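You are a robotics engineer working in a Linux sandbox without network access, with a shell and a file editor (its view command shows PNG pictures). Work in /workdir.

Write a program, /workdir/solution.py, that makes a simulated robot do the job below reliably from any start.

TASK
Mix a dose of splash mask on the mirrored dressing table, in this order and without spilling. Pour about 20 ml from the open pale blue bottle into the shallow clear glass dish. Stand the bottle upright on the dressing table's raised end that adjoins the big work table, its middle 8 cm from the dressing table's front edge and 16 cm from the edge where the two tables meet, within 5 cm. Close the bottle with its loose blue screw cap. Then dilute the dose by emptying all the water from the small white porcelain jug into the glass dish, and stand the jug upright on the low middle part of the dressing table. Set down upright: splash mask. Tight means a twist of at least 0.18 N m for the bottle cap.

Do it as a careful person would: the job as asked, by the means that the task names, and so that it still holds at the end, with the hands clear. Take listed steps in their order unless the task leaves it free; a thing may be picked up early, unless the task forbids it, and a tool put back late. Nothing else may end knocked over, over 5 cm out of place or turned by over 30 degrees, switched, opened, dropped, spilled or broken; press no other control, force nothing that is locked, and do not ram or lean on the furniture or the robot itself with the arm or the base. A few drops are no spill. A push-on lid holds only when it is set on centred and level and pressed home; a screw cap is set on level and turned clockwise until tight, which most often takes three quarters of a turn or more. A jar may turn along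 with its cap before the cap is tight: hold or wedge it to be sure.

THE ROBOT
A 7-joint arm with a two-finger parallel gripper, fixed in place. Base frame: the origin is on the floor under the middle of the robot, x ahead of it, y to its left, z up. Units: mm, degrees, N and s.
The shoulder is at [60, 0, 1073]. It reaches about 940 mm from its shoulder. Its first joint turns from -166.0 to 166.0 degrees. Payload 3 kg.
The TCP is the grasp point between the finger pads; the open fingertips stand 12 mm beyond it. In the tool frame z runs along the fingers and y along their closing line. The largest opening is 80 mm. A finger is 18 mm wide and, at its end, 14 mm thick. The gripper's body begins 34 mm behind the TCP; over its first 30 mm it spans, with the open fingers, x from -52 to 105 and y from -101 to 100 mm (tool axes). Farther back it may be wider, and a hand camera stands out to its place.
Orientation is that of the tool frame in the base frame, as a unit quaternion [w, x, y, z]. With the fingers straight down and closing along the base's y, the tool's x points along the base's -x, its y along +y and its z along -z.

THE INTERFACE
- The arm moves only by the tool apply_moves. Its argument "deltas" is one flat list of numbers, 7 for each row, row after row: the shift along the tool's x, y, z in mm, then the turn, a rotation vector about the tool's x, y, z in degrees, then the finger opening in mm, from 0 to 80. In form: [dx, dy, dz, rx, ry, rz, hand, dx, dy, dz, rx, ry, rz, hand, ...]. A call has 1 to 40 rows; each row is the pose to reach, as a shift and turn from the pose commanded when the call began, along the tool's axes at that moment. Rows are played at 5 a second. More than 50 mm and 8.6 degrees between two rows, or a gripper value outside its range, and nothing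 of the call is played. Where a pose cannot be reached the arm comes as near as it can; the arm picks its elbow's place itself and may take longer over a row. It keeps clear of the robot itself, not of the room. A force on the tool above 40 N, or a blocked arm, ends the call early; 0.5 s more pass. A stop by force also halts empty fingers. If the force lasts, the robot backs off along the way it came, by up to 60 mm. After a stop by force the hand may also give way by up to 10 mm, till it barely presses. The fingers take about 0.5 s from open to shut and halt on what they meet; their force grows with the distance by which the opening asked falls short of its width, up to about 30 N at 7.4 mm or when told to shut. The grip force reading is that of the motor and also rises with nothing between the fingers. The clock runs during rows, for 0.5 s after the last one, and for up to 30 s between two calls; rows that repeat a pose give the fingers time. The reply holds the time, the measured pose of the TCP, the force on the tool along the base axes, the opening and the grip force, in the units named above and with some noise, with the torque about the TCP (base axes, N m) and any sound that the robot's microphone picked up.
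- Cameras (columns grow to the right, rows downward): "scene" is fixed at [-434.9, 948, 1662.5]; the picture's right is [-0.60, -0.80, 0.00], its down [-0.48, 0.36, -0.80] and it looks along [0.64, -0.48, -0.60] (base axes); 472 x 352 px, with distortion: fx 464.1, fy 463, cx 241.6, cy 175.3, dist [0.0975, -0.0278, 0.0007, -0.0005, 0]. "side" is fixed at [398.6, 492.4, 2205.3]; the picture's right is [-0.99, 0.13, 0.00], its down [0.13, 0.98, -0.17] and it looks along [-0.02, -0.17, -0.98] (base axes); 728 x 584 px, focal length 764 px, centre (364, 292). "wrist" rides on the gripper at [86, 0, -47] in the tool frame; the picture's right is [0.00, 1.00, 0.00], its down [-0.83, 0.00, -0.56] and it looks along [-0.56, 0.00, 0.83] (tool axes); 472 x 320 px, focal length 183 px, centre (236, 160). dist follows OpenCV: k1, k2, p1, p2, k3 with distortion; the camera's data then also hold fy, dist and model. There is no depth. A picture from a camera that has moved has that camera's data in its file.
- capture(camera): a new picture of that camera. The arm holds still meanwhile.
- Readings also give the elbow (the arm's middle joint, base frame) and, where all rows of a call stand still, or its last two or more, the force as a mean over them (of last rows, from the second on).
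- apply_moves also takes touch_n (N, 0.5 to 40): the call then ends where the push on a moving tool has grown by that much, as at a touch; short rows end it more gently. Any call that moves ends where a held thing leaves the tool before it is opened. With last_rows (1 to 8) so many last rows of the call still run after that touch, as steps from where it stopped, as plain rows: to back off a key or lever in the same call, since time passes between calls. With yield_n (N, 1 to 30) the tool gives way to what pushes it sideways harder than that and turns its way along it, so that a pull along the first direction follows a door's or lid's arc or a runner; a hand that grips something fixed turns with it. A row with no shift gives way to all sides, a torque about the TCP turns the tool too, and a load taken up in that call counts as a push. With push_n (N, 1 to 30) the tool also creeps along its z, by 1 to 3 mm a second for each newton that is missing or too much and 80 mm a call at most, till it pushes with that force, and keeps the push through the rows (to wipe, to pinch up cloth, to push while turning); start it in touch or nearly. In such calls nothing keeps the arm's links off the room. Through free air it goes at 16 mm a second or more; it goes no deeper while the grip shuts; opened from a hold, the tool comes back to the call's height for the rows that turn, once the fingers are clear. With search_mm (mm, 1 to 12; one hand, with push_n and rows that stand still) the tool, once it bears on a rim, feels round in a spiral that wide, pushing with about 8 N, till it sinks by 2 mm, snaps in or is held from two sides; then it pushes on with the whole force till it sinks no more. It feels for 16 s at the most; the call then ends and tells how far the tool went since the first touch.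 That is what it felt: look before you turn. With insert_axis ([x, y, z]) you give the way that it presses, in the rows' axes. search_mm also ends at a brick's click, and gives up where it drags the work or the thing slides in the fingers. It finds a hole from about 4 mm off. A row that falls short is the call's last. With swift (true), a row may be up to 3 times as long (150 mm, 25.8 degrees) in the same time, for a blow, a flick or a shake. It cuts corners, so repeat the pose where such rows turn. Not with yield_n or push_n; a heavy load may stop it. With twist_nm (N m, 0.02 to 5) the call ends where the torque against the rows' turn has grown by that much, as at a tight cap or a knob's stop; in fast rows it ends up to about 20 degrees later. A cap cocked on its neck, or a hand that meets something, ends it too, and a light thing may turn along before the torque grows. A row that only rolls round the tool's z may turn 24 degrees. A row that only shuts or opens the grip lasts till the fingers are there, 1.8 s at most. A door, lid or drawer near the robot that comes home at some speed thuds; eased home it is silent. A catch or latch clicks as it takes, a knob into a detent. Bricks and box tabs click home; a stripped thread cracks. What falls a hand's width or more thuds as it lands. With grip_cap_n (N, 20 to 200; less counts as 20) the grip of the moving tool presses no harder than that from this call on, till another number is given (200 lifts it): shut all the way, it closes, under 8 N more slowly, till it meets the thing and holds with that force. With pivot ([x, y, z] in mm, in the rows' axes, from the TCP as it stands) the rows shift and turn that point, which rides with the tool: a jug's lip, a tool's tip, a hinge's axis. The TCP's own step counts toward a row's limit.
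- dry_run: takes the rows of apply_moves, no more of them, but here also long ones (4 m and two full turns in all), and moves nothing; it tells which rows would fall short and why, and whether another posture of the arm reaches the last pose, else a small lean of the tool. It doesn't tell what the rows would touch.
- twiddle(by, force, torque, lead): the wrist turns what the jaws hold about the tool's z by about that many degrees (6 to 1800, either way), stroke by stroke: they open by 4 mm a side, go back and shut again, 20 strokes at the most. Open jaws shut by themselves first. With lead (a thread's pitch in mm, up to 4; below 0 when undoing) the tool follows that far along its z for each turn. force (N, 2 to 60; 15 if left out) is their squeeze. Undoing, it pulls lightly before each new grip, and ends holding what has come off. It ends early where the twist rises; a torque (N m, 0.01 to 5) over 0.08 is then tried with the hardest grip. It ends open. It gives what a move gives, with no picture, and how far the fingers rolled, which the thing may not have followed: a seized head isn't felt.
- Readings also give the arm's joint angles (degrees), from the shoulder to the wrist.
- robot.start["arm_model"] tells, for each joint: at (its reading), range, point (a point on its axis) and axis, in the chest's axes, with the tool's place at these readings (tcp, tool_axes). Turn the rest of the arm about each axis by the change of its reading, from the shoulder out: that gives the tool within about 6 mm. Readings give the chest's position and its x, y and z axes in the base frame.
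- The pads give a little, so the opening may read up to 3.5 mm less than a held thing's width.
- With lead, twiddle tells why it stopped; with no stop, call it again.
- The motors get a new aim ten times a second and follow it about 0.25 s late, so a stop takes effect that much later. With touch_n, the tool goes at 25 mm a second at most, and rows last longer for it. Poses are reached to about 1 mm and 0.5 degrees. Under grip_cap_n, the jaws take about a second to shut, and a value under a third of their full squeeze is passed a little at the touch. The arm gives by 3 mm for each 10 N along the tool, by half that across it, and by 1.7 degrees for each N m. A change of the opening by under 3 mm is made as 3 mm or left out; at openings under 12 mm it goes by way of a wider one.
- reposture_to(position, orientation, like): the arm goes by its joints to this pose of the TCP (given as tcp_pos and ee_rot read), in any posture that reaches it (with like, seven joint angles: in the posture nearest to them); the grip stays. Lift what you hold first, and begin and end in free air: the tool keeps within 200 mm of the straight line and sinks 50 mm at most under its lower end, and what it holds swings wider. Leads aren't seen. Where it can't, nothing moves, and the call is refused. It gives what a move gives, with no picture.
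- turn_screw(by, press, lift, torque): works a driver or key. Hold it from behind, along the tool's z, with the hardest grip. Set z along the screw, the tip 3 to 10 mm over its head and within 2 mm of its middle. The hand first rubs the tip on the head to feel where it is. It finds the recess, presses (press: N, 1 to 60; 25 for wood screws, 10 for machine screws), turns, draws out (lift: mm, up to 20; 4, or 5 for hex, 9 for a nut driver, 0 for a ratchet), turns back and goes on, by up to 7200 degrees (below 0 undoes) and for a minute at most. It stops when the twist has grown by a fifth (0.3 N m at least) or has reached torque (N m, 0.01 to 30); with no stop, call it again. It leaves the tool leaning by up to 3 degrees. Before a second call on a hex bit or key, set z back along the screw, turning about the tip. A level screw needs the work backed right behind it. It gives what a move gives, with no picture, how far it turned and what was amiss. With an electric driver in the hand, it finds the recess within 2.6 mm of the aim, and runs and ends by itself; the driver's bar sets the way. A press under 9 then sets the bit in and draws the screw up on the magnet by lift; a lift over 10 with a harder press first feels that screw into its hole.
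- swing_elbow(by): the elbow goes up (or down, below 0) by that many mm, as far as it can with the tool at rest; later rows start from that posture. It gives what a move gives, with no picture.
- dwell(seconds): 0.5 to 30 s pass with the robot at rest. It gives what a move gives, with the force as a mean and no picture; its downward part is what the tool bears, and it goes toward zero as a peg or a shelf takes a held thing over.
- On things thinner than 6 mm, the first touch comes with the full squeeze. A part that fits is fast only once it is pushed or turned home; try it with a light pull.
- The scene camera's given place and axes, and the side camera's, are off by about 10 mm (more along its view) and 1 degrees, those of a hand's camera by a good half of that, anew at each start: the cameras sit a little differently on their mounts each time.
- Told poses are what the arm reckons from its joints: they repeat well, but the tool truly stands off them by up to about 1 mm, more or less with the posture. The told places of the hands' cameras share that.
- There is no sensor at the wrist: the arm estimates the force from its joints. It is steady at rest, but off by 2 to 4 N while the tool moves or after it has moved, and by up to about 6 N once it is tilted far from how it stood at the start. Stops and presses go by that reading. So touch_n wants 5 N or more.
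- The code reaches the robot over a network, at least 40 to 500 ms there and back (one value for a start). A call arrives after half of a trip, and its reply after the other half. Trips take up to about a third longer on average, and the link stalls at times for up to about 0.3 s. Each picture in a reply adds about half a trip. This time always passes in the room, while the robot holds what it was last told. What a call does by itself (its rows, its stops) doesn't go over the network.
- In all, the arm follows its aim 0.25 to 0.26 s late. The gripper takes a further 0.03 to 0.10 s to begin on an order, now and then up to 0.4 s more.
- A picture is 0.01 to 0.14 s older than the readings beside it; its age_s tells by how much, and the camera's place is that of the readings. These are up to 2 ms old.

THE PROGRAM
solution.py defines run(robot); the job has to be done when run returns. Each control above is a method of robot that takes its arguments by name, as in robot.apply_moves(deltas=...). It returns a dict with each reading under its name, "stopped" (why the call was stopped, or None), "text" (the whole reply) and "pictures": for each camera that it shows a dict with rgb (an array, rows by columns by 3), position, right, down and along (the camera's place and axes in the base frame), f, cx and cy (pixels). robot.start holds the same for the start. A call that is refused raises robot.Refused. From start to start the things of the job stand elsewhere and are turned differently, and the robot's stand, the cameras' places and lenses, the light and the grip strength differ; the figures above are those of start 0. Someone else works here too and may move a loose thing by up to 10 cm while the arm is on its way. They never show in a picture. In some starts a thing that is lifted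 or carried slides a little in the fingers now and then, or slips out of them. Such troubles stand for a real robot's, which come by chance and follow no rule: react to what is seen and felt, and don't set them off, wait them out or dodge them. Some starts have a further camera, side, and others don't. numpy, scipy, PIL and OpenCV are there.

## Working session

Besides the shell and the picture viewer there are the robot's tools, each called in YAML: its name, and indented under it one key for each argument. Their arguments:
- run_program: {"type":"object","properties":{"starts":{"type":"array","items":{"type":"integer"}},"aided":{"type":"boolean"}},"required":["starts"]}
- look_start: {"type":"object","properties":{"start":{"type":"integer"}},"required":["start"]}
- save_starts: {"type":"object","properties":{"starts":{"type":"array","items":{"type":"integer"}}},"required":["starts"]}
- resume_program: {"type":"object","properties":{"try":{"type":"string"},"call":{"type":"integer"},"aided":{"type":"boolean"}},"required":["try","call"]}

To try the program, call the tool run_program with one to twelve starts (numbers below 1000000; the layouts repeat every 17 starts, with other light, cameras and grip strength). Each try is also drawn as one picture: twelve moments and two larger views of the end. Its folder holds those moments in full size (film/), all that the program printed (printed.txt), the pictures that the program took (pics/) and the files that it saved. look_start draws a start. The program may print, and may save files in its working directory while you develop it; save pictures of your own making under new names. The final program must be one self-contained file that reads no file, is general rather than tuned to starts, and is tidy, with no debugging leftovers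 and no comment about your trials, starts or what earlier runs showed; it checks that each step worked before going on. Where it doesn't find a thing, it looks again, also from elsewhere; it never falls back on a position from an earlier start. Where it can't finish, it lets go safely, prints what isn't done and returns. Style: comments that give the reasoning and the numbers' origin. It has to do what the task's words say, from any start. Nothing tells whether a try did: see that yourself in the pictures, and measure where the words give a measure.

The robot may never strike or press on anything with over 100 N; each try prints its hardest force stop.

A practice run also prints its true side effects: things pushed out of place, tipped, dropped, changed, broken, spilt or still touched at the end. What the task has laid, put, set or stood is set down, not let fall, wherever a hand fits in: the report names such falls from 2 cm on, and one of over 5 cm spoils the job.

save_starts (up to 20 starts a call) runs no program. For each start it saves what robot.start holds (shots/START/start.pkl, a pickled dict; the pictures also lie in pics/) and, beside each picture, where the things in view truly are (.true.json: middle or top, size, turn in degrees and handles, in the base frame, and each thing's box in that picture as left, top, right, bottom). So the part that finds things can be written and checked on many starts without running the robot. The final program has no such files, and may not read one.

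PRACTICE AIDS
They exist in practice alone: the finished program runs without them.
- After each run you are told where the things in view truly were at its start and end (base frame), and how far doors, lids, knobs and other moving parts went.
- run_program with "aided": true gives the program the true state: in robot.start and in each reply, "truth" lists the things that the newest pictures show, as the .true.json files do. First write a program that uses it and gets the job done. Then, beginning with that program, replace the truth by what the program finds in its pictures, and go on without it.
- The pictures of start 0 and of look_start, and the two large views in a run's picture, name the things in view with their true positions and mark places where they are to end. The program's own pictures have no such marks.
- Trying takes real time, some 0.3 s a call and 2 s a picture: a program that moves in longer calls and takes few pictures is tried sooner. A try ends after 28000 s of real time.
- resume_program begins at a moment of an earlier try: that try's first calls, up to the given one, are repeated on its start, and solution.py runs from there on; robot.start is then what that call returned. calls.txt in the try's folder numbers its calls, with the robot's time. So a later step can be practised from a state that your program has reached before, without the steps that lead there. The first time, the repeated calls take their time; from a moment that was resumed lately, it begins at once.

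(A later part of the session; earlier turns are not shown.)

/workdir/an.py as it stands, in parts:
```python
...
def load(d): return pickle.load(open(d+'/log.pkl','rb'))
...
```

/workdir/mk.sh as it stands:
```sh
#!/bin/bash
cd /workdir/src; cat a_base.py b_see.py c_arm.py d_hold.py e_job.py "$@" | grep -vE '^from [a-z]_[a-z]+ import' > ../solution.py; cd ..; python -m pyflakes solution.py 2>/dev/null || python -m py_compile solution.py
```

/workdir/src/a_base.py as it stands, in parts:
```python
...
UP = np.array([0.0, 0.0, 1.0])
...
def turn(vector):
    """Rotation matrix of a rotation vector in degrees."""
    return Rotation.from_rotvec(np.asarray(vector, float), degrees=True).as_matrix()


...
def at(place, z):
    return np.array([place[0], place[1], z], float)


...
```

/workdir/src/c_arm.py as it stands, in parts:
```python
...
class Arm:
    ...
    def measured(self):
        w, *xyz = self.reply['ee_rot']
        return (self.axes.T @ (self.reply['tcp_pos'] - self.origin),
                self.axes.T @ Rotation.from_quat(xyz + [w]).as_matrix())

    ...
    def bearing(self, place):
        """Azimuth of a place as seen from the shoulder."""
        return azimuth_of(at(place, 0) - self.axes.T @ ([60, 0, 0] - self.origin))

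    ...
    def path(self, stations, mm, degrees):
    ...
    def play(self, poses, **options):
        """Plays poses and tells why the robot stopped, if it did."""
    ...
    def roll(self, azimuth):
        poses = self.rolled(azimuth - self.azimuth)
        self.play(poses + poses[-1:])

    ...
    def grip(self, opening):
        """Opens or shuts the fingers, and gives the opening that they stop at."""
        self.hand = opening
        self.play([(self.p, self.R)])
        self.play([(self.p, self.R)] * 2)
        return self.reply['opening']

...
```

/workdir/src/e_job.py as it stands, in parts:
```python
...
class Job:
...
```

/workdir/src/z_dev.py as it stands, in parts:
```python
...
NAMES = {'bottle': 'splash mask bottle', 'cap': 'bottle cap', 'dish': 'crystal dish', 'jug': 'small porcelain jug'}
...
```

```bash
cd /workdir && python - <<'E'
import pickle,numpy as np,glob
np.set_printoptions(suppress=True,precision=1,linewidth=200)
o=np.array(pickle.load(open(glob.glob('runs/021*/out.pkl')[0],'rb')))
for r in o: print(*('%.1f'%x for x in r[:3]),'|',*('%.1f'%x for x in r[:3]+r[3:6]),'|',*r[6:])
E
```

```text
0.3 0.0 0.0 | 0.7 -0.9 0.2 | 49.9 6.9 21.8 121.5 -3.2 52.1 -188.3
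0.6 0.0 0.0 | 0.7 -0.9 0.2 | 49.9 6.9 21.8 121.5 -3.2 52.1 -188.3
0.9 0.0 0.0 | 0.7 -0.9 0.2 | 49.9 6.9 21.8 121.5 -3.2 52.1 -188.3
1.2 0.0 0.0 | 0.7 -0.9 0.2 | 49.9 6.9 21.8 121.5 -3.2 52.1 -188.3
1.5 0.0 0.0 | 2.1 -0.5 -0.2 | 49.8 7.1 21.8 121.4 -3.2 52.1 -188.4
1.8 0.0 0.0 | 2.0 -0.5 -0.1 | 49.8 7.0 21.8 121.4 -3.2 52.1 -188.4
2.1 0.0 0.0 | 2.0 -0.5 -0.1 | 49.8 7.0 21.8 121.4 -3.2 52.1 -188.4
2.4 0.0 0.0 | 2.0 -0.5 -0.1 | 49.8 7.0 21.8 121.4 -3.2 52.1 -188.4
2.1 0.0 0.0 | 2.0 -0.5 -0.1 | 49.8 7.0 21.8 121.4 -3.2 52.1 -188.4
1.8 0.0 0.0 | 2.0 -0.5 -0.1 | 49.8 7.0 21.8 121.4 -3.2 52.1 -188.4
1.5 0.0 0.0 | 2.0 -0.5 -0.1 | 49.8 7.0 21.8 121.4 -3.2 52.1 -188.4
1.2 0.0 0.0 | 2.0 -0.5 -0.1 | 49.8 7.0 21.8 121.4 -3.2 52.1 -188.4
0.9 0.0 0.0 | 0.5 -0.8 0.0 | 49.9 6.9 21.9 121.5 -3.2 52.1 -188.3
0.6 0.0 0.0 | 0.6 -0.8 -0.1 | 49.9 6.9 21.9 121.5 -3.2 52.1 -188.3
0.3 0.0 0.0 | 0.6 -0.8 0.0 | 49.9 6.9 21.9 121.5 -3.2 52.1 -188.3
0.0 0.0 0.0 | 0.6 -0.8 0.0 | 49.9 6.9 21.9 121.5 -3.2 52.1 -188.3
0.0 0.3 0.0 | 0.0 -0.1 0.1 | 50.0 7.0 21.9 121.4 -3.2 52.1 -188.1
0.0 0.6 0.0 | 0.1 -0.2 0.1 | 49.9 7.0 21.9 121.4 -3.2 52.1 -188.1
0.0 0.9 0.0 | 0.5 0.4 0.2 | 49.9 7.1 21.9 121.3 -3.3 52.1 -188.1
0.0 1.2 0.0 | 0.3 0.4 0.3 | 49.9 7.1 21.9 121.3 -3.2 52.1 -188.1
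0.0 1.5 0.0 | 0.3 0.4 0.3 | 49.9 7.1 21.9 121.3 -3.2 52.1 -188.1
0.0 1.8 0.0 | 0.8 1.2 0.2 | 49.9 7.3 21.9 121.1 -3.3 52.2 -188.1
0.0 2.1 0.0 | 0.8 1.2 0.3 | 49.9 7.3 21.9 121.1 -3.3 52.2 -188.1
0.0 2.4 0.0 | 0.0 1.9 0.2 | 50.0 7.3 21.9 121.0 -3.4 52.2 -188.0
0.0 2.1 0.0 | 0.1 1.9 0.2 | 50.0 7.3 21.9 121.0 -3.4 52.2 -188.0
0.0 1.8 0.0 | 0.1 1.9 0.2 | 50.0 7.3 21.9 121.0 -3.4 52.2 -188.0
0.0 1.5 0.0 | 0.8 1.2 0.2 | 49.9 7.3 21.9 121.1 -3.3 52.2 -188.1
0.0 1.2 0.0 | 0.3 0.2 0.0 | 49.9 7.1 21.9 121.3 -3.3 52.1 -188.1
0.0 0.9 0.0 | 0.3 0.3 -0.1 | 49.9 7.1 21.9 121.3 -3.3 52.1 -188.1
0.0 0.6 0.0 | 0.3 0.3 0.0 | 49.9 7.1 21.9 121.3 -3.3 52.1 -188.1
0.0 0.3 0.0 | 0.3 0.3 0.0 | 49.9 7.1 21.9 121.3 -3.3 52.1 -188.1
0.0 0.0 0.0 | -0.1 -0.3 0.0 | 49.9 6.9 21.9 121.5 -3.2 52.1 -188.1
0.0 0.0 0.3 | -0.1 -0.3 -0.1 | 49.9 7.0 21.9 121.5 -3.2 52.1 -188.1
0.0 0.0 0.6 | -0.2 -0.5 1.0 | 49.9 6.9 22.0 121.4 -3.1 52.2 -188.2
0.0 0.0 0.9 | -0.2 -0.5 0.9 | 49.9 6.9 22.0 121.4 -3.2 52.2 -188.2
0.0 0.0 1.2 | -0.2 -0.5 0.9 | 49.9 6.9 22.0 121.4 -3.2 52.2 -188.2
0.0 0.0 1.5 | -0.4 -0.4 2.1 | 49.9 6.8 22.0 121.4 -3.1 52.3 -188.2
0.0 0.0 1.8 | -0.4 -0.4 1.9 | 49.9 6.8 22.0 121.4 -3.1 52.3 -188.2
0.0 0.0 2.1 | -0.4 -0.4 2.0 | 49.9 6.8 22.0 121.4 -3.1 52.3 -188.2
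0.0 0.0 2.4 | -0.4 -0.4 2.0 | 49.9 6.8 22.0 121.4 -3.1 52.3 -188.2
0.0 0.0 2.1 | -0.4 -0.4 2.0 | 49.9 6.8 22.0 121.4 -3.1 52.3 -188.2
0.0 0.0 1.8 | -0.4 -0.4 2.0 | 49.9 6.8 22.0 121.4 -3.1 52.3 -188.2
0.0 0.0 1.5 | -0.4 -0.4 2.0 | 49.9 6.8 22.0 121.4 -3.1 52.3 -188.2
0.0 0.0 1.2 | -0.4 -0.4 2.0 | 49.9 6.8 22.0 121.4 -3.1 52.3 -188.2
0.0 0.0 0.9 | -0.3 -0.4 0.7 | 49.9 6.9 22.0 121.4 -3.2 52.2 -188.2
0.0 0.0 0.6 | -0.3 -0.4 0.9 | 49.9 6.9 22.0 121.4 -3.2 52.2 -188.2
0.0 0.0 0.3 | -0.3 -0.4 0.8 | 49.9 6.9 22.0 121.4 -3.2 52.2 -188.2
0.0 0.0 0.0 | -0.2 -0.5 -0.4 | 49.9 7.0 22.0 121.5 -3.2 52.0 -188.1
0.0 0.0 6.0 | -0.1 -0.4 6.8 | 49.8 6.4 22.1 121.1 -2.9 52.9 -188.3
0.0 0.0 0.0 | -0.2 -0.5 0.2 | 49.8 7.0 22.1 121.5 -3.2 52.1 -188.1
0.0 0.0 6.0 | -0.1 -0.6 6.7 | 49.7 6.4 22.1 121.1 -2.9 52.9 -188.3
0.0 0.0 0.0 | -0.1 -0.5 -0.1 | 49.7 7.0 22.1 121.5 -3.2 52.1 -188.1
0.0 0.0 6.0 | -0.1 -0.6 6.5 | 49.6 6.4 22.2 121.1 -2.9 52.9 -188.3
0.0 0.0 0.0 | -0.1 -0.5 -0.2 | 49.6 7.0 22.2 121.5 -3.2 52.0 -188.1
0.0 0.0 6.0 | 0.1 -0.6 6.5 | 49.5 6.4 22.3 121.2 -2.9 52.9 -188.3
0.0 0.0 0.0 | -0.1 -0.8 -0.1 | 49.5 7.0 22.3 121.5 -3.3 52.0 -188.1
0.0 0.0 6.0 | -0.1 -0.7 5.9 | 49.4 6.4 22.4 121.2 -3.0 52.8 -188.3
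0.0 0.0 0.0 | 0.0 -0.7 0.0 | 49.4 6.9 22.4 121.5 -3.3 52.0 -188.1
0.0 0.0 6.0 | -0.1 -0.6 5.9 | 49.3 6.4 22.5 121.2 -3.0 52.8 -188.3
0.0 0.0 0.0 | 0.0 -0.9 0.2 | 49.4 6.9 22.5 121.5 -3.3 52.1 -188.1
0.0 0.0 0.0 | 0.0 -0.9 0.3 | 49.4 6.9 22.5 121.5 -3.2 52.1 -188.1
0.0 0.0 0.0 | 0.0 -0.9 0.3 | 49.4 6.9 22.5 121.5 -3.2 52.1 -188.1
0.0 0.0 0.0 | 0.0 -0.9 0.3 | 49.4 6.9 22.5 121.5 -3.2 52.1 -188.1
0.0 0.0 0.0 | 0.0 -0.9 0.3 | 49.4 6.9 22.5 121.5 -3.2 52.1 -188.1
```

```bash
cd /workdir && cat > src/x_tip.py <<'E'

def DEV(robot):
    job = Job(robot); arm = job.arm
    arm.hand = 45; arm.play([(arm.p, arm.R)])
    arm.play([(arm.p + 20 * UP, arm.R), (arm.p + 40 * UP, arm.R)] + [(arm.p + 45 * UP, arm.R)] * 3); arm.p, arm.R = arm.measured()
    az0 = arm.bearing(arm.p) + 130; out = []
    def T(n): return SPY.T[NAMES[n]]
    def rel(): return (T('cap')['yaw'] - T('bottle')['yaw'] + 180) % 360 - 180
    for F, opening in ((0, 19), (18, 19), (28, 19), (37.5, 19), (0, 19), (37.5, 21.5), (37.5, 15)):
        c = np.array(T('cap')['centre']); arm.hand = 45
        arm.play(arm.path([(at(c, 975), arm.azimuth, 0)], 20, 8)); arm.roll(az0 + 10); arm.roll(az0)
        arm.grip(opening); arm.play(arm.path([(at(c, 963), az0, 0)], 4, 8))
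        if F:
            for _ in range(12):
                arm.play([(arm.p, arm.R)] * 3); push = arm.reply['force'][2]
                if push > F - 1.2: break
                arm.play([(arm.p - max(1.1, min(7, 0.42 * (F - push))) * UP, arm.R)])
        D = []; y0 = T('cap')['yaw']
        for k in range(30):
            s = arm.play([(arm.p, arm.R @ turn([0, 0, 3]))]); r = arm.reply
            D.append([r['ft_torque'][2], *r['force'], r['tcp_pos'][2], rel(), (y0 - T('cap')['yaw']) % 360, T('bottle')['tilt'], arm.measured()[1][2, 0] * 57.3, arm.measured()[1][2, 1] * 57.3])
            if s: print('stop', s[:60]); break
        D = np.array(D); out.append(D)
        print(F, opening, arm.reply['opening'], D[6:].mean(0).round(3), 'rel', D[::4, 5], 'turned', D[-1, 6], np.array(T('cap')['centre']) - c)
        arm.play(arm.path([(at(arm.p, 975), arm.azimuth, 0)], 4, 8))
    pickle.dump(out, open('out.pkl', 'wb'))
np.set_printoptions(suppress=True, linewidth=200)
E
./mk.sh z_dev.py x_tip.py; grep -n "" runs/020_start4/calls.txt | sed -n 110,116p
```

```text
110:110 172.7 s apply_moves
111:111 174.8 s apply_moves
112:112 176.8 s apply_moves
113:113 178.9 s apply_moves
114:114 180.2 s apply_moves
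115:115 181.6 s apply_moves
116:116 182.7 s apply_moves
```

resume_program:
  try: "020_start4"
  call: 113
  aided: true

```text
start 4: the program ran to its end; ended at 492 s after 313 calls; force stops 0; side effects: none; picture: runs/022_start4/film.png
truly, at the start (base frame, mm): splash mask bottle middle [735.0, 230.0, 867.0], turned -150.0 degrees; crystal dish middle [632.0, 94.0, 770.0], turned -158.0 degrees; dressing table book end top [650.0, 300.0, 800.0], turned 180.0 degrees; small porcelain jug middle [629.0, -320.0, 795.0], turned -108.0 degrees; dressing table top top [760.0, -130.0, 754.0], turned 180.0 degrees; bottle cap middle [640.0, 350.0, 815.0], turned 180.0 degrees; bamboo stirrer middle [591.0, 510.0, 803.0], turned 3.0 degrees; mask brush middle [580.0, 565.0, 804.0], turned -4.0 degrees; jar lid middle [715.0, 490.0, 839.0], turned -90.0 degrees; clay mask jar middle [715.0, 490.0, 821.0], turned -90.0 degrees; jar lid middle [766.0, 268.0, 829.0], turned -90.0 degrees; small glass jar middle [766.0, 268.0, 816.0], turned -90.0 degrees
truly, at the end (base frame, mm): splash mask bottle middle [662.0, 263.0, 867.0], turned 1.0 degrees; crystal dish middle [632.0, 94.0, 770.0], turned -158.0 degrees; dressing table book end top [650.0, 300.0, 800.0], turned 180.0 degrees; small porcelain jug middle [629.0, -320.0, 795.0], turned -108.0 degrees; dressing table top top [760.0, -130.0, 754.0], turned 180.0 degrees; bottle cap middle [662.0, 263.0, 932.0], turned -77.0 degrees; jar lid middle [766.0, 268.0, 829.0], turned -90.0 degrees; small glass jar middle [766.0, 268.0, 816.0], turned -90.0 degrees; book cover middle [888.0, 289.0, 886.0], turned to -0.0 degrees (shut 0.0, open 175.0); black hardback book middle [886.0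, 289.0, 878.0], turned 180.0 degrees; green hardback book middle [886.0, 303.0, 852.0], turned -180.0 degrees; jar lid middle [715.0, 490.0, 839.0], turned -90.0 degrees; beige paperback book middle [887.0, 304.0, 825.0], turned 179.0 degrees; gold bead bracelet middle [859.0, 123.0, 839.0], turned -140.0 degrees; white paperback book middle [882.0, 306.0, 809.0], turned -179.0 degrees; clay mask jar middle [715.0, 490.0, 821.0], turned -90.0 degrees
truly, parts that move: dressing table top right drawer slides from 0 (shut) to 273 (open) mm: 0 at the start, 0 to 0 on the way, 0 at the end; dressing table wide drawer slides from 0 (shut) to 257 (open) mm: 0 at the start, 0 to 0 on the way, 0 at the end; floss case lid turns from 0 (shut) to 115 (open) degrees: -0 at the start, -0 to -0 on the way, -0 at the end; book cover turns from 0 (shut) to 175 (open) degrees: -0 at the start, -0 to -0 on the way, -0 at the end; dressing table top left drawer slides from 0 (shut) to 273 (open) mm: 0 at the start, 0 to 0 on the way, 0 at the end; jewelry box top drawer slides from 0 (shut) to 95 (open) mm: 0 at the start, 0 to 0 on the way, 0 at the end
0 19 18.9 [  0.16    0.196  -0.029   0.712 962.842 -64.      0.      0.      0.147   0.227] rel [-64. -64. -64. -64. -64. -64. -64. -64.] turned 0.0 [0. 0. 0.]
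18 19 19.1 [  0.223   0.379  -0.167  17.979 958.971 -66.792  54.458   0.      0.098  -0.174] rel [-64. -67. -67. -66. -67. -67. -67. -67.] turned 88.0 [2. 0. 0.]
28 19 19.1 [  0.242   0.517  -0.35   28.304 958.975 -72.875  53.542   0.     -0.003  -0.507] rel [-67. -71. -73. -73. -73. -73. -73. -73.] turned 87.0 [3. 0. 0.]
37.5 19 19.1 [  0.28    0.146  -0.238  37.192 958.8   -76.917  49.708   0.     -0.277  -0.708] rel [-73. -75. -76. -77. -77. -78. -77. -77.] turned 81.0 [4. 2. 0.]
0 19 18.9 [  0.1     0.667  -0.196   0.6   962.713 -78.      0.      0.      0.135   0.301] rel [-78. -78. -78. -78. -78. -78. -78. -78.] turned 0.0 [0. 0. 0.]
37.5 21.5 21.0 [  0.374   0.096  -0.742  37.233 958.796 -77.708  47.042   0.     -0.174  -0.589] rel [-78. -77. -78. -78. -77. -78. -78. -78.] turned 77.0 [4. 2. 0.]
37.5 15 15.1 [  0.251  -0.492  -0.95   37.392 959.042 -77.875  54.833   0.     -0.071  -0.529] rel [-78. -78. -78. -78. -78. -78. -78. -78.] turned 89.0 [4. 0. 0.]
```

```bash
cd /workdir && ls && cat mk.sh && cat src/a_base.py && cat src/c_arm.py
```

```text
__pycache__
an.py
build.sh
cal.py
calls.py
data.py
e1.py
e10.py
e11.py
e2.py
e3.py
e4.py
e5.py
e6.py
e7.py
e8.py
e9.py
kin.py
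lay.py
lib0.py
lib1.py
mk.sh
mont.py
mounts.pkl
old
ortho.py
ov.py
p1.py
p2.py
p3.py
p4.py
p5.py
p6.py
p7.py
p8.py
p9.py
pics
prep.py
q1.py
q2.py
q3.py
q4.py
q5.py
runs
shots
solution.py
src
start0
t1.py
t2.py
tab.py
v
#!/bin/bash
cd /workdir/src; cat a_base.py b_see.py c_arm.py d_hold.py e_job.py "$@" | grep -vE '^from [a-z]_[a-z]+ import' > ../solution.py; cd ..; python -m pyflakes solution.py 2>/dev/null || python -m py_compile solution.py
"""Mixes a dose of splash mask on the mirrored dressing table.

Everything is found with the hand camera and planned in the table's frame: the origin is on the
floor under the corner where the front edge meets the work table, x runs toward the wall and y
toward the work table. Azimuths count anticlockwise from x. Units are mm, degrees and N.
"""
from dataclasses import dataclass

import cv2
import numpy as np
from scipy.optimize import least_squares, minimize
from scipy.spatial.transform import Rotation

# The dressing table, as measured: two raised ends, level with the work table, and a low middle.
HIGH, LOW = 800.0, 754.0
NEAR_STEP, FAR_STEP = -245.0, -855.0
UP = np.array([0.0, 0.0, 1.0])


class Trouble(Exception):
    """A step did not work out."""


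def turn(vector):
    """Rotation matrix of a rotation vector in degrees."""
    return Rotation.from_rotvec(np.asarray(vector, float), degrees=True).as_matrix()


def heading(azimuth):
    """Level unit vector, or vectors, at an azimuth."""
    a = np.radians(azimuth)
    return np.stack([np.cos(a), np.sin(a), np.zeros_like(a)], -1)


def azimuth_of(vector):
    return np.degrees(np.arctan2(vector[1], vector[0]))


def at(place, z):
    return np.array([place[0], place[1], z], float)


def apart(a, b):
    """Distance as seen from above."""
    return np.hypot(a[0] - b[0], a[1] - b[1])


def plane(xs, ys, z):
    x, y = np.meshgrid(xs, ys, indexing='ij')
    return np.dstack([x, y, np.full(x.shape, z)])


def climb(score, start, step):
    """The nearest maximum of a function, and its height."""
    start = np.asarray(start, float)
    simplex = start + np.eye(len(start) + 1, len(start)) * step
    result = minimize(lambda x: -score(x), start, method='Nelder-Mead',
                      options=dict(initial_simplex=simplex, xatol=0.03, fatol=1e-3))
    return result.x, -result.fun


ROUND = heading(np.arange(0, 360, 5.0))


@dataclass(frozen=True)
class Thing:
    name: str
    ground: float   # height of the top that it stands on
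    height: float   # of its round upper edge above that
    radius: float   # of that edge
    region: tuple   # x from, x to, y from, y to: the part of that top which is free to stand on
    hover: float    # height of the TCP for a close look: the fingers clear whatever stands near
    sure: float     # a match this good is the thing: midway between its score and the clutter's

    @property
    def top(self):
        return self.ground + self.height


BOTTLE = Thing('bottle', HIGH, 134.3, 8.2, (10, 230, -240, 40), 1000, 0.55)
CAP = Thing('cap', HIGH, 30, 12.5, (5, 230, -240, 40), 965, 0.52)
DISH = Thing('dish', LOW, 30.5, 42.5, (35, 240, -830, -275), 935, 0.08)
JUG = Thing('jug', LOW, 82.5, 18, (30, 250, -840, -265), 930, 0.5)


from a_base import *
# ---------------------------------------------------------------------------------------- moving

TRAVEL = 1020    # the capped bottle stands 947 high, and the hand reaches 52 below a level tool


def hanging(azimuth, lean=0):
    """Axes of the tool. Without lean the fingers point down and the camera looks toward the azimuth.

    A lean swings the fingers away from the azimuth, till at 90 they are level with the camera on
    top. The closing line is always level.
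    """
    return turn([0, 0, azimuth]) @ turn([0, lean, 0]) @ np.diag([-1.0, 1, -1])


class Arm:
    """Moves the tool between stations. A station is (place of the TCP, azimuth, lean)."""

    def __init__(self, robot):
        self.robot, self.reply = robot, robot.start
        self.origin, self.axes, self.mount = np.zeros(3), np.eye(3), np.zeros(6)
        self.hand = 80.0
        self.p, self.R = self.measured()    # the commanded pose, from which rows count

    def measured(self):
        w, *xyz = self.reply['ee_rot']
        return (self.axes.T @ (self.reply['tcp_pos'] - self.origin),
                self.axes.T @ Rotation.from_quat(xyz + [w]).as_matrix())

    def shift_frame(self, yaw, origin):
        """Goes on in a frame that is turned and shifted so from the present one."""
        self.origin, self.axes = self.origin + self.axes @ origin, self.axes @ turn([0, 0, yaw])
        self.p, self.R = self.measured()

    def bearing(self, place):
        """Azimuth of a place as seen from the shoulder."""
        return azimuth_of(at(place, 0) - self.axes.T @ ([60, 0, 0] - self.origin))

    @property
    def azimuth(self):
        # The last joint lets the tool turn from 120 below the bearing to 210 above it.
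        lowest = self.bearing(self.p) - 135
        return (azimuth_of(self.R[:, 1]) - 90 - lowest) % 360 + lowest

    @property
    def lean(self):
        return np.degrees(np.arctan2(self.R[2, 0], -self.R[2, 2]))

    def path(self, stations, mm, degrees):
        poses, last = [], np.r_[self.p, self.azimuth, self.lean]
        for place, azimuth, lean in stations:
            goal = np.r_[place, azimuth, lean]
            n = int(max(np.linalg.norm((goal - last)[:3]) / mm, np.linalg.norm((goal - last)[3:]) / degrees)) + 1
            poses += [(x[:3], hanging(*x[3:])) for x in np.linspace(last, goal, n + 1)[1:]]
            last = goal
        return poses

    def rows(self, poses):
        return [float(v) for p, R in poses for v in (
            *self.R.T @ (p - self.p), *Rotation.from_matrix(self.R.T @ R).as_rotvec(degrees=True), self.hand)]

    def play(self, poses, **options):
        """Plays poses and tells why the robot stopped, if it did."""
        while poses:
            # A call has 40 rows at most, and its rotation vectors have to stay short of a half turn.
            n = 1
            while n < min(40, len(poses)) and np.trace(self.R.T @ poses[n][1]) > 1 + 2 * np.cos(np.radians(160)):
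                n += 1
            self.reply = self.robot.apply_moves(deltas=self.rows(poses[:n]), **options)
            if self.reply['stopped'] or 'out of reach' in self.reply['text']:
                self.p, self.R = self.measured()
                return self.reply['stopped'] or 'a pose is out of reach'
            (self.p, self.R), poses = poses[n - 1], poses[n:]
        return None

    def through(self, stations, mm=45, degrees=8):
        """Moves through free air. What the arm sags by at the end is made up in the next move."""
        poses = self.path(stations, mm, degrees)
        stopped = self.play(poses + poses[-1:] * 2)
        self.p, self.R = self.measured()
        if stopped and (self.reply['stopped'] or np.linalg.norm(self.p - poses[-1][0]) > 4):
            raise Trouble(f'the arm did not get through: {stopped}')

    def go(self, place, azimuth=None, lean=None, **pace):
        self.through([(place, self.azimuth if azimuth is None else azimuth, self.lean if lean is None else lean)], **pace)

    def rolled(self, by, degrees=22):
        """Poses that turn the hanging tool on the spot, anticlockwise from above."""
        return [(self.p, self.R @ turn([0, 0, -a])) for a in np.linspace(0, by, int(abs(by) / degrees) + 2)[1:]]

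    def roll(self, azimuth):
        poses = self.rolled(azimuth - self.azimuth)
        self.play(poses + poses[-1:])

    def travel(self, place, azimuth, lean=0):
        """Goes to a station by way of a height at which the hand clears all that stands on the table."""
        height = max(TRAVEL, place[2])
        stations = [(at(self.p, max(TRAVEL, self.p[2])), self.azimuth, self.lean)]
        if abs(azimuth - self.azimuth) > 60:    # the wrist turns that far only while the tool hangs
            stations += [(stations[0][0], self.azimuth, 0), (at(place, height), azimuth, 0)]
        self.through(stations + [(at(place, height), azimuth, lean), (place, azimuth, lean)])

    def aim(self, place, azimuth, lean=0):
        """Goes to a station slowly, and again until the readings agree with it."""
        for _ in range(4):
            self.go(place, azimuth, lean, mm=15)
            if apart(self.p, place) < 0.3 and abs(self.lean - lean) < 0.3:
                return

    def can(self, stations):
        """Whether the arm reaches these stations one after the other, starting from where it is."""
        poses = [(place, hanging(azimuth, lean)) for place, azimuth, lean in stations]
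        return not self.robot.dry_run(deltas=self.rows(poses))['would fall short']

    def grip(self, opening):
        """Opens or shuts the fingers, and gives the opening that they stop at."""
        self.hand = opening
        self.play([(self.p, self.R)])
        self.play([(self.p, self.R)] * 2)
        return self.reply['opening']

    def touch_down(self, lowest):
        """Sinks at 10 mm/s until something bears the tool, and tells whether it does."""
        poses = self.path([(at(self.p, lowest), self.azimuth, self.lean)], 2, 8)
        return self.play([(p, self.R) for p, _ in poses], touch_n=6) is not None

    def look(self):
        picture = self.robot.capture(camera='wrist')['pictures']['wrist']
        return View(picture).place(self.mount, self.origin, self.axes)
```

```bash
cd /workdir && cat src/b_see.py && cat src/d_hold.py
```

```text
from a_base import *
# ---------------------------------------------------------------------------------------- seeing

class View:
    """A picture of the hand camera, and the mapping between its pixels and the room."""

    def __init__(self, picture):
        self.rgb = picture['rgb']
        self.f = picture['f']
        self.centre = np.array([picture['cx'], picture['cy']]) - 0.5
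        u, _, vt = np.linalg.svd(np.array([picture['right'], picture['down'], picture['along']]).T)
        self.told = np.array(picture['position'], float), u @ vt
        self.p, self.R = self.told
        # Brightness, green less red and blue less green. As logarithms, their differences
        # depend neither on the exposure nor on the colour cast.
        r, g, b = np.log(cv2.GaussianBlur(self.rgb.astype(np.float32), (0, 0), 0.6) + 30).transpose(2, 0, 1)
        self.tones = np.dstack([(r + g + b) / 3, g - r, b - g])
        # The fingers fill the lowest third of the picture.
        self.free = np.ones(r.shape, np.float32)
        self.free[215:] = 0

    def place(self, mount, origin=np.zeros(3), axes=np.eye(3)):
        """Corrects the told pose by the mount's error and puts it into the given frame."""
        p, R = self.told
        self.p, self.R = axes.T @ (p + R @ mount[:3] - origin), axes.T @ R @ turn(mount[3:])
        return self

    def pixels(self, points):
        q = (points - self.p) @ self.R
        return q[..., :2] / np.maximum(q[..., 2:], 1e-3) * self.f + self.centre

    def rays(self, pixels):
        d = np.c_[(pixels - self.centre) / self.f, np.ones(len(pixels))] @ self.R.T
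        return d / np.linalg.norm(d, axis=1, keepdims=True)

    def sample(self, points):
        """Tones at a two-dimensional array of points, and which of them the picture shows."""
        uv = self.pixels(points).astype(np.float32)
        return (cv2.remap(self.tones, uv, None, cv2.INTER_LINEAR, borderMode=cv2.BORDER_REPLICATE),
                cv2.remap(self.free, uv, None, cv2.INTER_LINEAR))


class Calibration:
    """Finds how the hand camera sits on its mount: a shift and a turn in its own axes.

    The arm's poses are exact, so the right mount is the one under which the two rays to each
    feature that two pictures share do meet.
    """

    def __init__(self):
        self.marks, self.pairs, self.mount = [], [], np.zeros(6)

    def add(self, view):
        # Features match best when each picture is first redrawn as if taken straight down.
        view.place(self.mount)
        f, size = 200, 640
        level = np.array([[f, 0, -size / 2], [0, -f, -size / 2], [0, 0, -1.0]])
        lens = np.array([[view.f, 0, view.centre[0]], [0, view.f, view.centre[1]], [0, 0, 1]])
        warp = level @ view.R @ np.linalg.inv(lens)
        grey = cv2.warpPerspective(cv2.cvtColor(view.rgb, cv2.COLOR_RGB2GRAY), warp, (size, size),
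                                   flags=cv2.INTER_CUBIC, borderMode=cv2.BORDER_REPLICATE)
        shown = cv2.erode(cv2.warpPerspective(view.free, warp, (size, size)).astype(np.uint8), np.ones((7, 7)))
        points, codes = cv2.SIFT_create(contrastThreshold=0.015, enable_precise_upscale=True).detectAndCompute(grey, shown)
        if len(points) < 20:
            return
        pixels = cv2.perspectiveTransform(np.array([[point.pt for point in points]]), np.linalg.inv(warp))[0]
        angles = np.array([point.angle for point in points])
        codes = np.sqrt(codes / codes.sum(1, keepdims=True))
        for other, its_pixels, its_angles, its_codes in self.marks:
            if np.linalg.norm(view.p - other.place(self.mount).p) < 40:
                continue
            alike = (abs((angles[:, None] - its_angles + 180) % 360 - 180) < 25).astype(np.uint8)
            found = [two[0] for two in cv2.BFMatcher().knnMatch(codes, its_codes, k=2, mask=alike)
                     if len(two) == 2 and two[0].distance < 0.75 * two[1].distance]
            if len(found) < 8:
                continue
            here, there = pixels[[m.queryIdx for m in found]], its_pixels[[m.trainIdx for m in found]]
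            near = abs(self.miss(view, other, here, there)) < 15
            if near.sum() >= 8:
                self.pairs.append((view, other, here[near], there[near]))
        self.marks.append((view, pixels, angles, codes))

    @staticmethod
    def miss(a, b, in_a, in_b):
        """By how many pixels matched rays pass each other."""
        rays_a, rays_b, base = a.rays(in_a), b.rays(in_b), (b.p - a.p) / np.linalg.norm(b.p - a.p)
        across_a, across_b = np.cross(base, rays_a), np.cross(base, rays_b)
        return a.f * (across_a * rays_b).sum(1) / np.sqrt((across_a ** 2 + across_b ** 2).sum(1) + 1e-6)

    def solve(self):
        spread = np.array([6, 6, 12, 0.6, 0.6, 0.6])    # the mount's stated error

        def misses(mount):
            for view, *_ in self.marks:
                view.place(mount)
            return np.concatenate([self.miss(*pair) for pair in self.pairs] + [0.3 * mount / spread])

        for pixels in (3, 1, 0.4):
            self.mount = least_squares(misses, self.mount, bounds=(-4 * spread, 4 * spread), loss='cauchy',
                                       f_scale=pixels, x_scale=spread, xtol=1e-4).x
        return self.mount


def find_table(views):
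    """Match (0 to 1), yaw and corner of the two tables: an L of greenish glass over a wooden floor."""
    step = 10
    grid = np.arange(-1200, 1200, step)
    green, seen = 0, 0
    for view in views:
        tones, shown = view.sample(plane(grid, grid, HIGH))
        green, seen = green + shown * tones[..., 1], seen + shown
    green = green / np.maximum(seen, 1e-3)
    shown = (seen > 0.5).astype(np.float32)
    around = cv2.blur(green * shown, (25, 25)) / (cv2.blur(shown, (25, 25)) + 1e-3)
    greener = shown * np.tanh((green - around) / 0.015)
    # The pattern is a 60 mm band on either side of the dressing table's front (1100 long)
    # and of the work table's end, which stands out from it by 340.
    x, y, _ = (plane(np.arange(-400, 80, step), np.arange(-1100, 400, step), 0) + step / 2).transpose(2, 0, 1)
    inside = np.maximum(x, np.minimum(y, x + 340))
    outline = (np.sign(inside) * (abs(inside) < 60)).astype(np.float32)
    best = (-np.inf,)
    for yaw in range(-180, 180, 2):
        axes = turn([0, 0, yaw])
        index = ((plane(grid, grid, 0) @ axes.T)[..., 1::-1] - grid[0]) / step
        turned = cv2.remap(greener, index.astype(np.float32), None, cv2.INTER_LINEAR)
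        score = cv2.filter2D(turned, -1, outline / abs(outline).sum(), anchor=(1100 // step, 400 // step),
                             borderType=cv2.BORDER_CONSTANT)
        i, j = np.unravel_index(score.argmax(), score.shape)
        if score[i, j] > best[0]:
            best = score[i, j], yaw, axes @ [grid[i] - step / 2, grid[j] - step / 2, 0]
    return best


def fit_table(views):
    """Turn and shift that lay the table's frame exactly on the edges of the raised tops."""
    edges = np.array([np.linspace(at(a, HIGH), at(b, HIGH), 50) for a, b in (
        ((0, -10), (0, NEAR_STEP + 10)), ((0, FAR_STEP - 10), (0, -1090)), ((-10, 0), (-320, 0)))])
    inward = heading(np.array([[0], [0], [90]]))

    def contrast(x, width):
        total = 0
        for view in views:
            (glass, a), (floor, b) = (view.sample((edges + side * inward) @ turn([0, 0, x[2] / 10]).T + at(x, 0))
                                      for side in (width, -width))
            total += (a * b * np.tanh((glass[..., 1] - floor[..., 1]) / 0.06)).mean()
        return total

    x = np.zeros(3)
    for width in (12, 6, 3):
        x, _ = climb(lambda x: contrast(x, width), x, width)
    return x[2] / 10, at(x, 0)


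def round_kernel(xs, ys, radius, width, waves):
    """A ring with so many complex waves round it, the grid widened for it, and the slice back."""
    step = xs[1] - xs[0]
    n = int(radius / step) + 4
    x, y, _ = plane(*[np.arange(-n, n + 1) * step] * 2, 0).transpose(2, 0, 1)
    ring = np.exp(-0.5 * ((np.hypot(x, y) - radius) / width) ** 2)
    return ((ring / ring.sum() * np.exp(1j * waves * np.arctan2(y, x))).astype(np.complex64),
            [np.arange(-n, len(v) + n) * step + v[0] for v in (xs, ys)], np.s_[n:-n, n:-n])


def ring_map(views, xs, ys, z, radius):
    """For each centre on a grid, how well (up to 1) edges follow a level circle in all views.

    Mirror images and things at other heights shift from view to view, and so drop out.
    """
    step = xs[1] - xs[0]
    ring, wide, back = round_kernel(xs, ys, radius, 0.6 * step, 2)
    total, seen = 0, 0
    for view in views:
        tones, shown = view.sample(plane(*wide, z))
        shown = cv2.erode(shown, np.ones((3, 3)))
        gx, gy = np.gradient(tones * np.float32([1, 2, 2]), axis=(0, 1))
        # Squaring the gradient makes dark-to-light and light-to-dark count alike.
        edge = ((gx + 1j * gy) ** 2).sum(2) * shown / ((gx ** 2 + gy ** 2).sum(2) + (0.012 * step) ** 2)
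        edge = edge.astype(np.complex64)
        total = total + cv2.filter2D(edge.real, -1, ring.real) + cv2.filter2D(edge.imag, -1, ring.imag)
        seen = seen + cv2.filter2D(shown, -1, abs(ring))
    return (total / np.maximum(seen, min(2, len(views))))[back]


def dish_map(views, xs, ys):
    """The clear dish shows by the 30 beads round its rim, and by the circles of rim and foot."""
    step = xs[1] - xs[0]
    beads, wide, back = round_kernel(xs, ys, DISH.radius, 0.8, 30)
    spots, seen = 0, 0
    for view in views:
        tones, shown = view.sample(plane(*wide, DISH.top))
        fine, coarse = (cv2.GaussianBlur(tones[..., 0], (0, 0), mm / step) for mm in (0.7, 1.5))
        detail = fine - coarse
        spots = spots + shown * detail / np.sqrt(cv2.GaussianBlur(detail ** 2, (0, 0), 3 / step) + 0.012 ** 2)
        seen = seen + shown
    spots = (spots / np.sqrt(np.maximum(seen, 1))).astype(np.float32)
    beaded = np.hypot(cv2.filter2D(spots, -1, beads.real), cv2.filter2D(spots, -1, beads.imag))[back]
    circles = sum(weight * ring_map(views, xs, ys, z, radius) for weight, z, radius in (
        (1, DISH.top, DISH.radius), (0.5, LOW + 3, 23), (0.5, LOW + 2, 26)))
    return cv2.GaussianBlur(beaded, (0, 0), 0.7) * np.maximum(circles, 0)


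def search(views, thing, around=None, reach=0):
    """The best place for a thing in its region, or within reach of a place, and the match there."""
    x0, x1, y0, y1 = thing.region
    if around is not None:
        x0, x1 = max(x0, around[0] - reach), min(x1, around[0] + reach)
        y0, y1 = max(y0, around[1] - reach), min(y1, around[1] + reach)
    xs, ys = np.arange(x0, x1 + 2.0), np.arange(y0, y1 + 2.0)
    score = dish_map(views, xs, ys) if thing is DISH else ring_map(views, xs, ys, thing.top, thing.radius)
    i, j = np.unravel_index(score.argmax(), score.shape)
    return np.array([xs[i], ys[j], thing.ground]), score[i, j]


def ring_score(views, centre, radius, spokes=ROUND):
    """Mean strength (0 to 1) of the edges across one circle."""
    total = 0
    for view in views:
        (inner, outer), _ = view.sample(centre + np.array([radius - 0.5, radius + 0.5])[:, None, None] * spokes)
        change = np.linalg.norm((outer - inner) * [1, 2, 2], axis=1)
        total += (change / (change + 0.075)).mean()
    return total / len(views)


def find_handle(views, jug):
    """Azimuth of the jug's handle: a bow, 7 thick, in the colour of the rim and edged on both sides."""
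    azimuths = np.arange(-180, 180, 3.0)
    bow = np.array([(28, 76), (33, 73), (36.5, 68), (38, 62), (37.5, 56), (35, 50)])    # radius, height
    points = jug + bow[:, :1, None] * heading(azimuths) + bow[:, 1:, None] * UP
    colour, edges = 0, 0
    for view in views:
        tones, _ = view.sample(points)
        rim = np.median(view.sample(jug + 18.5 * ROUND[None] + 81 * UP)[0][0], 0)
        unlike = (np.linalg.norm((tones - rim)[..., 1:], axis=2) / 0.04
                  + np.maximum(rim[0] - tones[..., 0] - 0.25, 0) / 0.3)
        colour = colour + (1 / (1 + unlike ** 2)).mean(0)
        across = np.cross(np.gradient(points, axis=0), points - view.p)
        across /= np.linalg.norm(across, axis=2, keepdims=True)
        weaker = np.minimum(*(np.linalg.norm(
            (view.sample(points + 4.5 * side)[0] - view.sample(points + 2 * side)[0]) * [1, 2, 2], axis=2)
            for side in (across, -across)))
        edges = edges + (weaker / (weaker + 0.1)).mean(0)
    return azimuths[(colour * edges).argmax()]


from a_base import *
from c_arm import *
from b_see import *
# ------------------------------------------------------------------------------ vessels in the hand

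@dataclass(frozen=True)
class Shape:
    outline: tuple   # (radius, height) pairs from the foot up
    lip: float       # how far from the axis the liquid leaves
    waist: float     # height at which the fingers take it from the side
    width: float     # the opening that they read there


SHAPES = {BOTTLE: Shape(((22, 0), (22, 25), (22, 50), (22, 75), (22, 105), (11, 134)), 9, 82, 41),
          JUG: Shape(((22, 0), (28, 12), (30, 25), (27, 40), (17, 55), (20, 82)), 27, 57, 27.5)}
HAND_CORNERS = np.array([(x, y, z) for x in (-52, 105) for y in (-45, 45) for z in (-34, -64)], float)


def headroom(points):
    """Heights that a carried vessel keeps: 7 over the dish's rim, and over the raised end near it."""
    raised = np.clip(np.minimum(points[:, 0] + 25, points[:, 1] - NEAR_STEP + 25) / 12, 0, 1)
    return DISH.top + 7 + raised * (HIGH - DISH.top)


class Hold:
    """How a thing sits in the fingers: its foot in the tool's frame, and the lean that sets it upright."""

    def __init__(self, thing, arm, place):
        self.thing, self.upright = thing, arm.lean
        self.foot = arm.R.T @ (at(place, thing.ground) - arm.p)
        self.foot[1] = 0    # the fingers centre it
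        self.opening = arm.reply['opening']

    def axes(self, upright=None):
        """The thing's axes in the tool's frame: x away from the hand, z up."""
        return hanging(180, self.upright if upright is None else upright).T

    def standing(self, place, azimuth):
        """The station at which the thing is upright with its foot at a place."""
        return place - hanging(azimuth, self.upright) @ self.foot, azimuth, self.upright

    def pouring(self, lip, azimuth, tilt):
        """The lowest safe station at which the vessel is tilted so, with its lip over a place."""
        shape, R = SHAPES[self.thing], hanging(azimuth, self.upright - tilt)
        hull = np.concatenate([r * ROUND[::6] + h * UP for r, h in shape.outline] + [[[shape.lip, 0, self.thing.height]]])
        hull = (hull @ self.axes().T + self.foot) @ R.T
        place = at(lip - hull[-1], 0)
        hull += place
        # The camera ends up lowest when the jug is upside down; the sachet under it is 767 high.
        place[2] = max((headroom(hull) - hull[:, 2]).max(), 777 - (HAND_CORNERS @ R.T)[:, 2].min())
        return place, azimuth, self.upright - tilt


def pool_radius(view, dish):
    """Radius of the milky pool and the strength of its edge: it is lighter and less green than glass."""
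    def edge(x):
        (inner, outer), shown = view.sample(at(dish + at(x, 0), POOL) + (x[2] + np.array([-0.8, 0.8]))[:, None, None] * ROUND)
        step = np.tanh((inner - outer) @ [1, -4, 0] / 0.2)
        return (step * shown[1]).sum() / max(shown[1].sum(), 30)

    start = max(((x, y, r) for x in range(-6, 7, 2) for y in range(-6, 7, 2) for r in np.arange(24, 40.0)), key=edge)
    (_, _, radius), strength = climb(edge, start, 0.5)
    return radius, strength


POOL = LOW + 12
```

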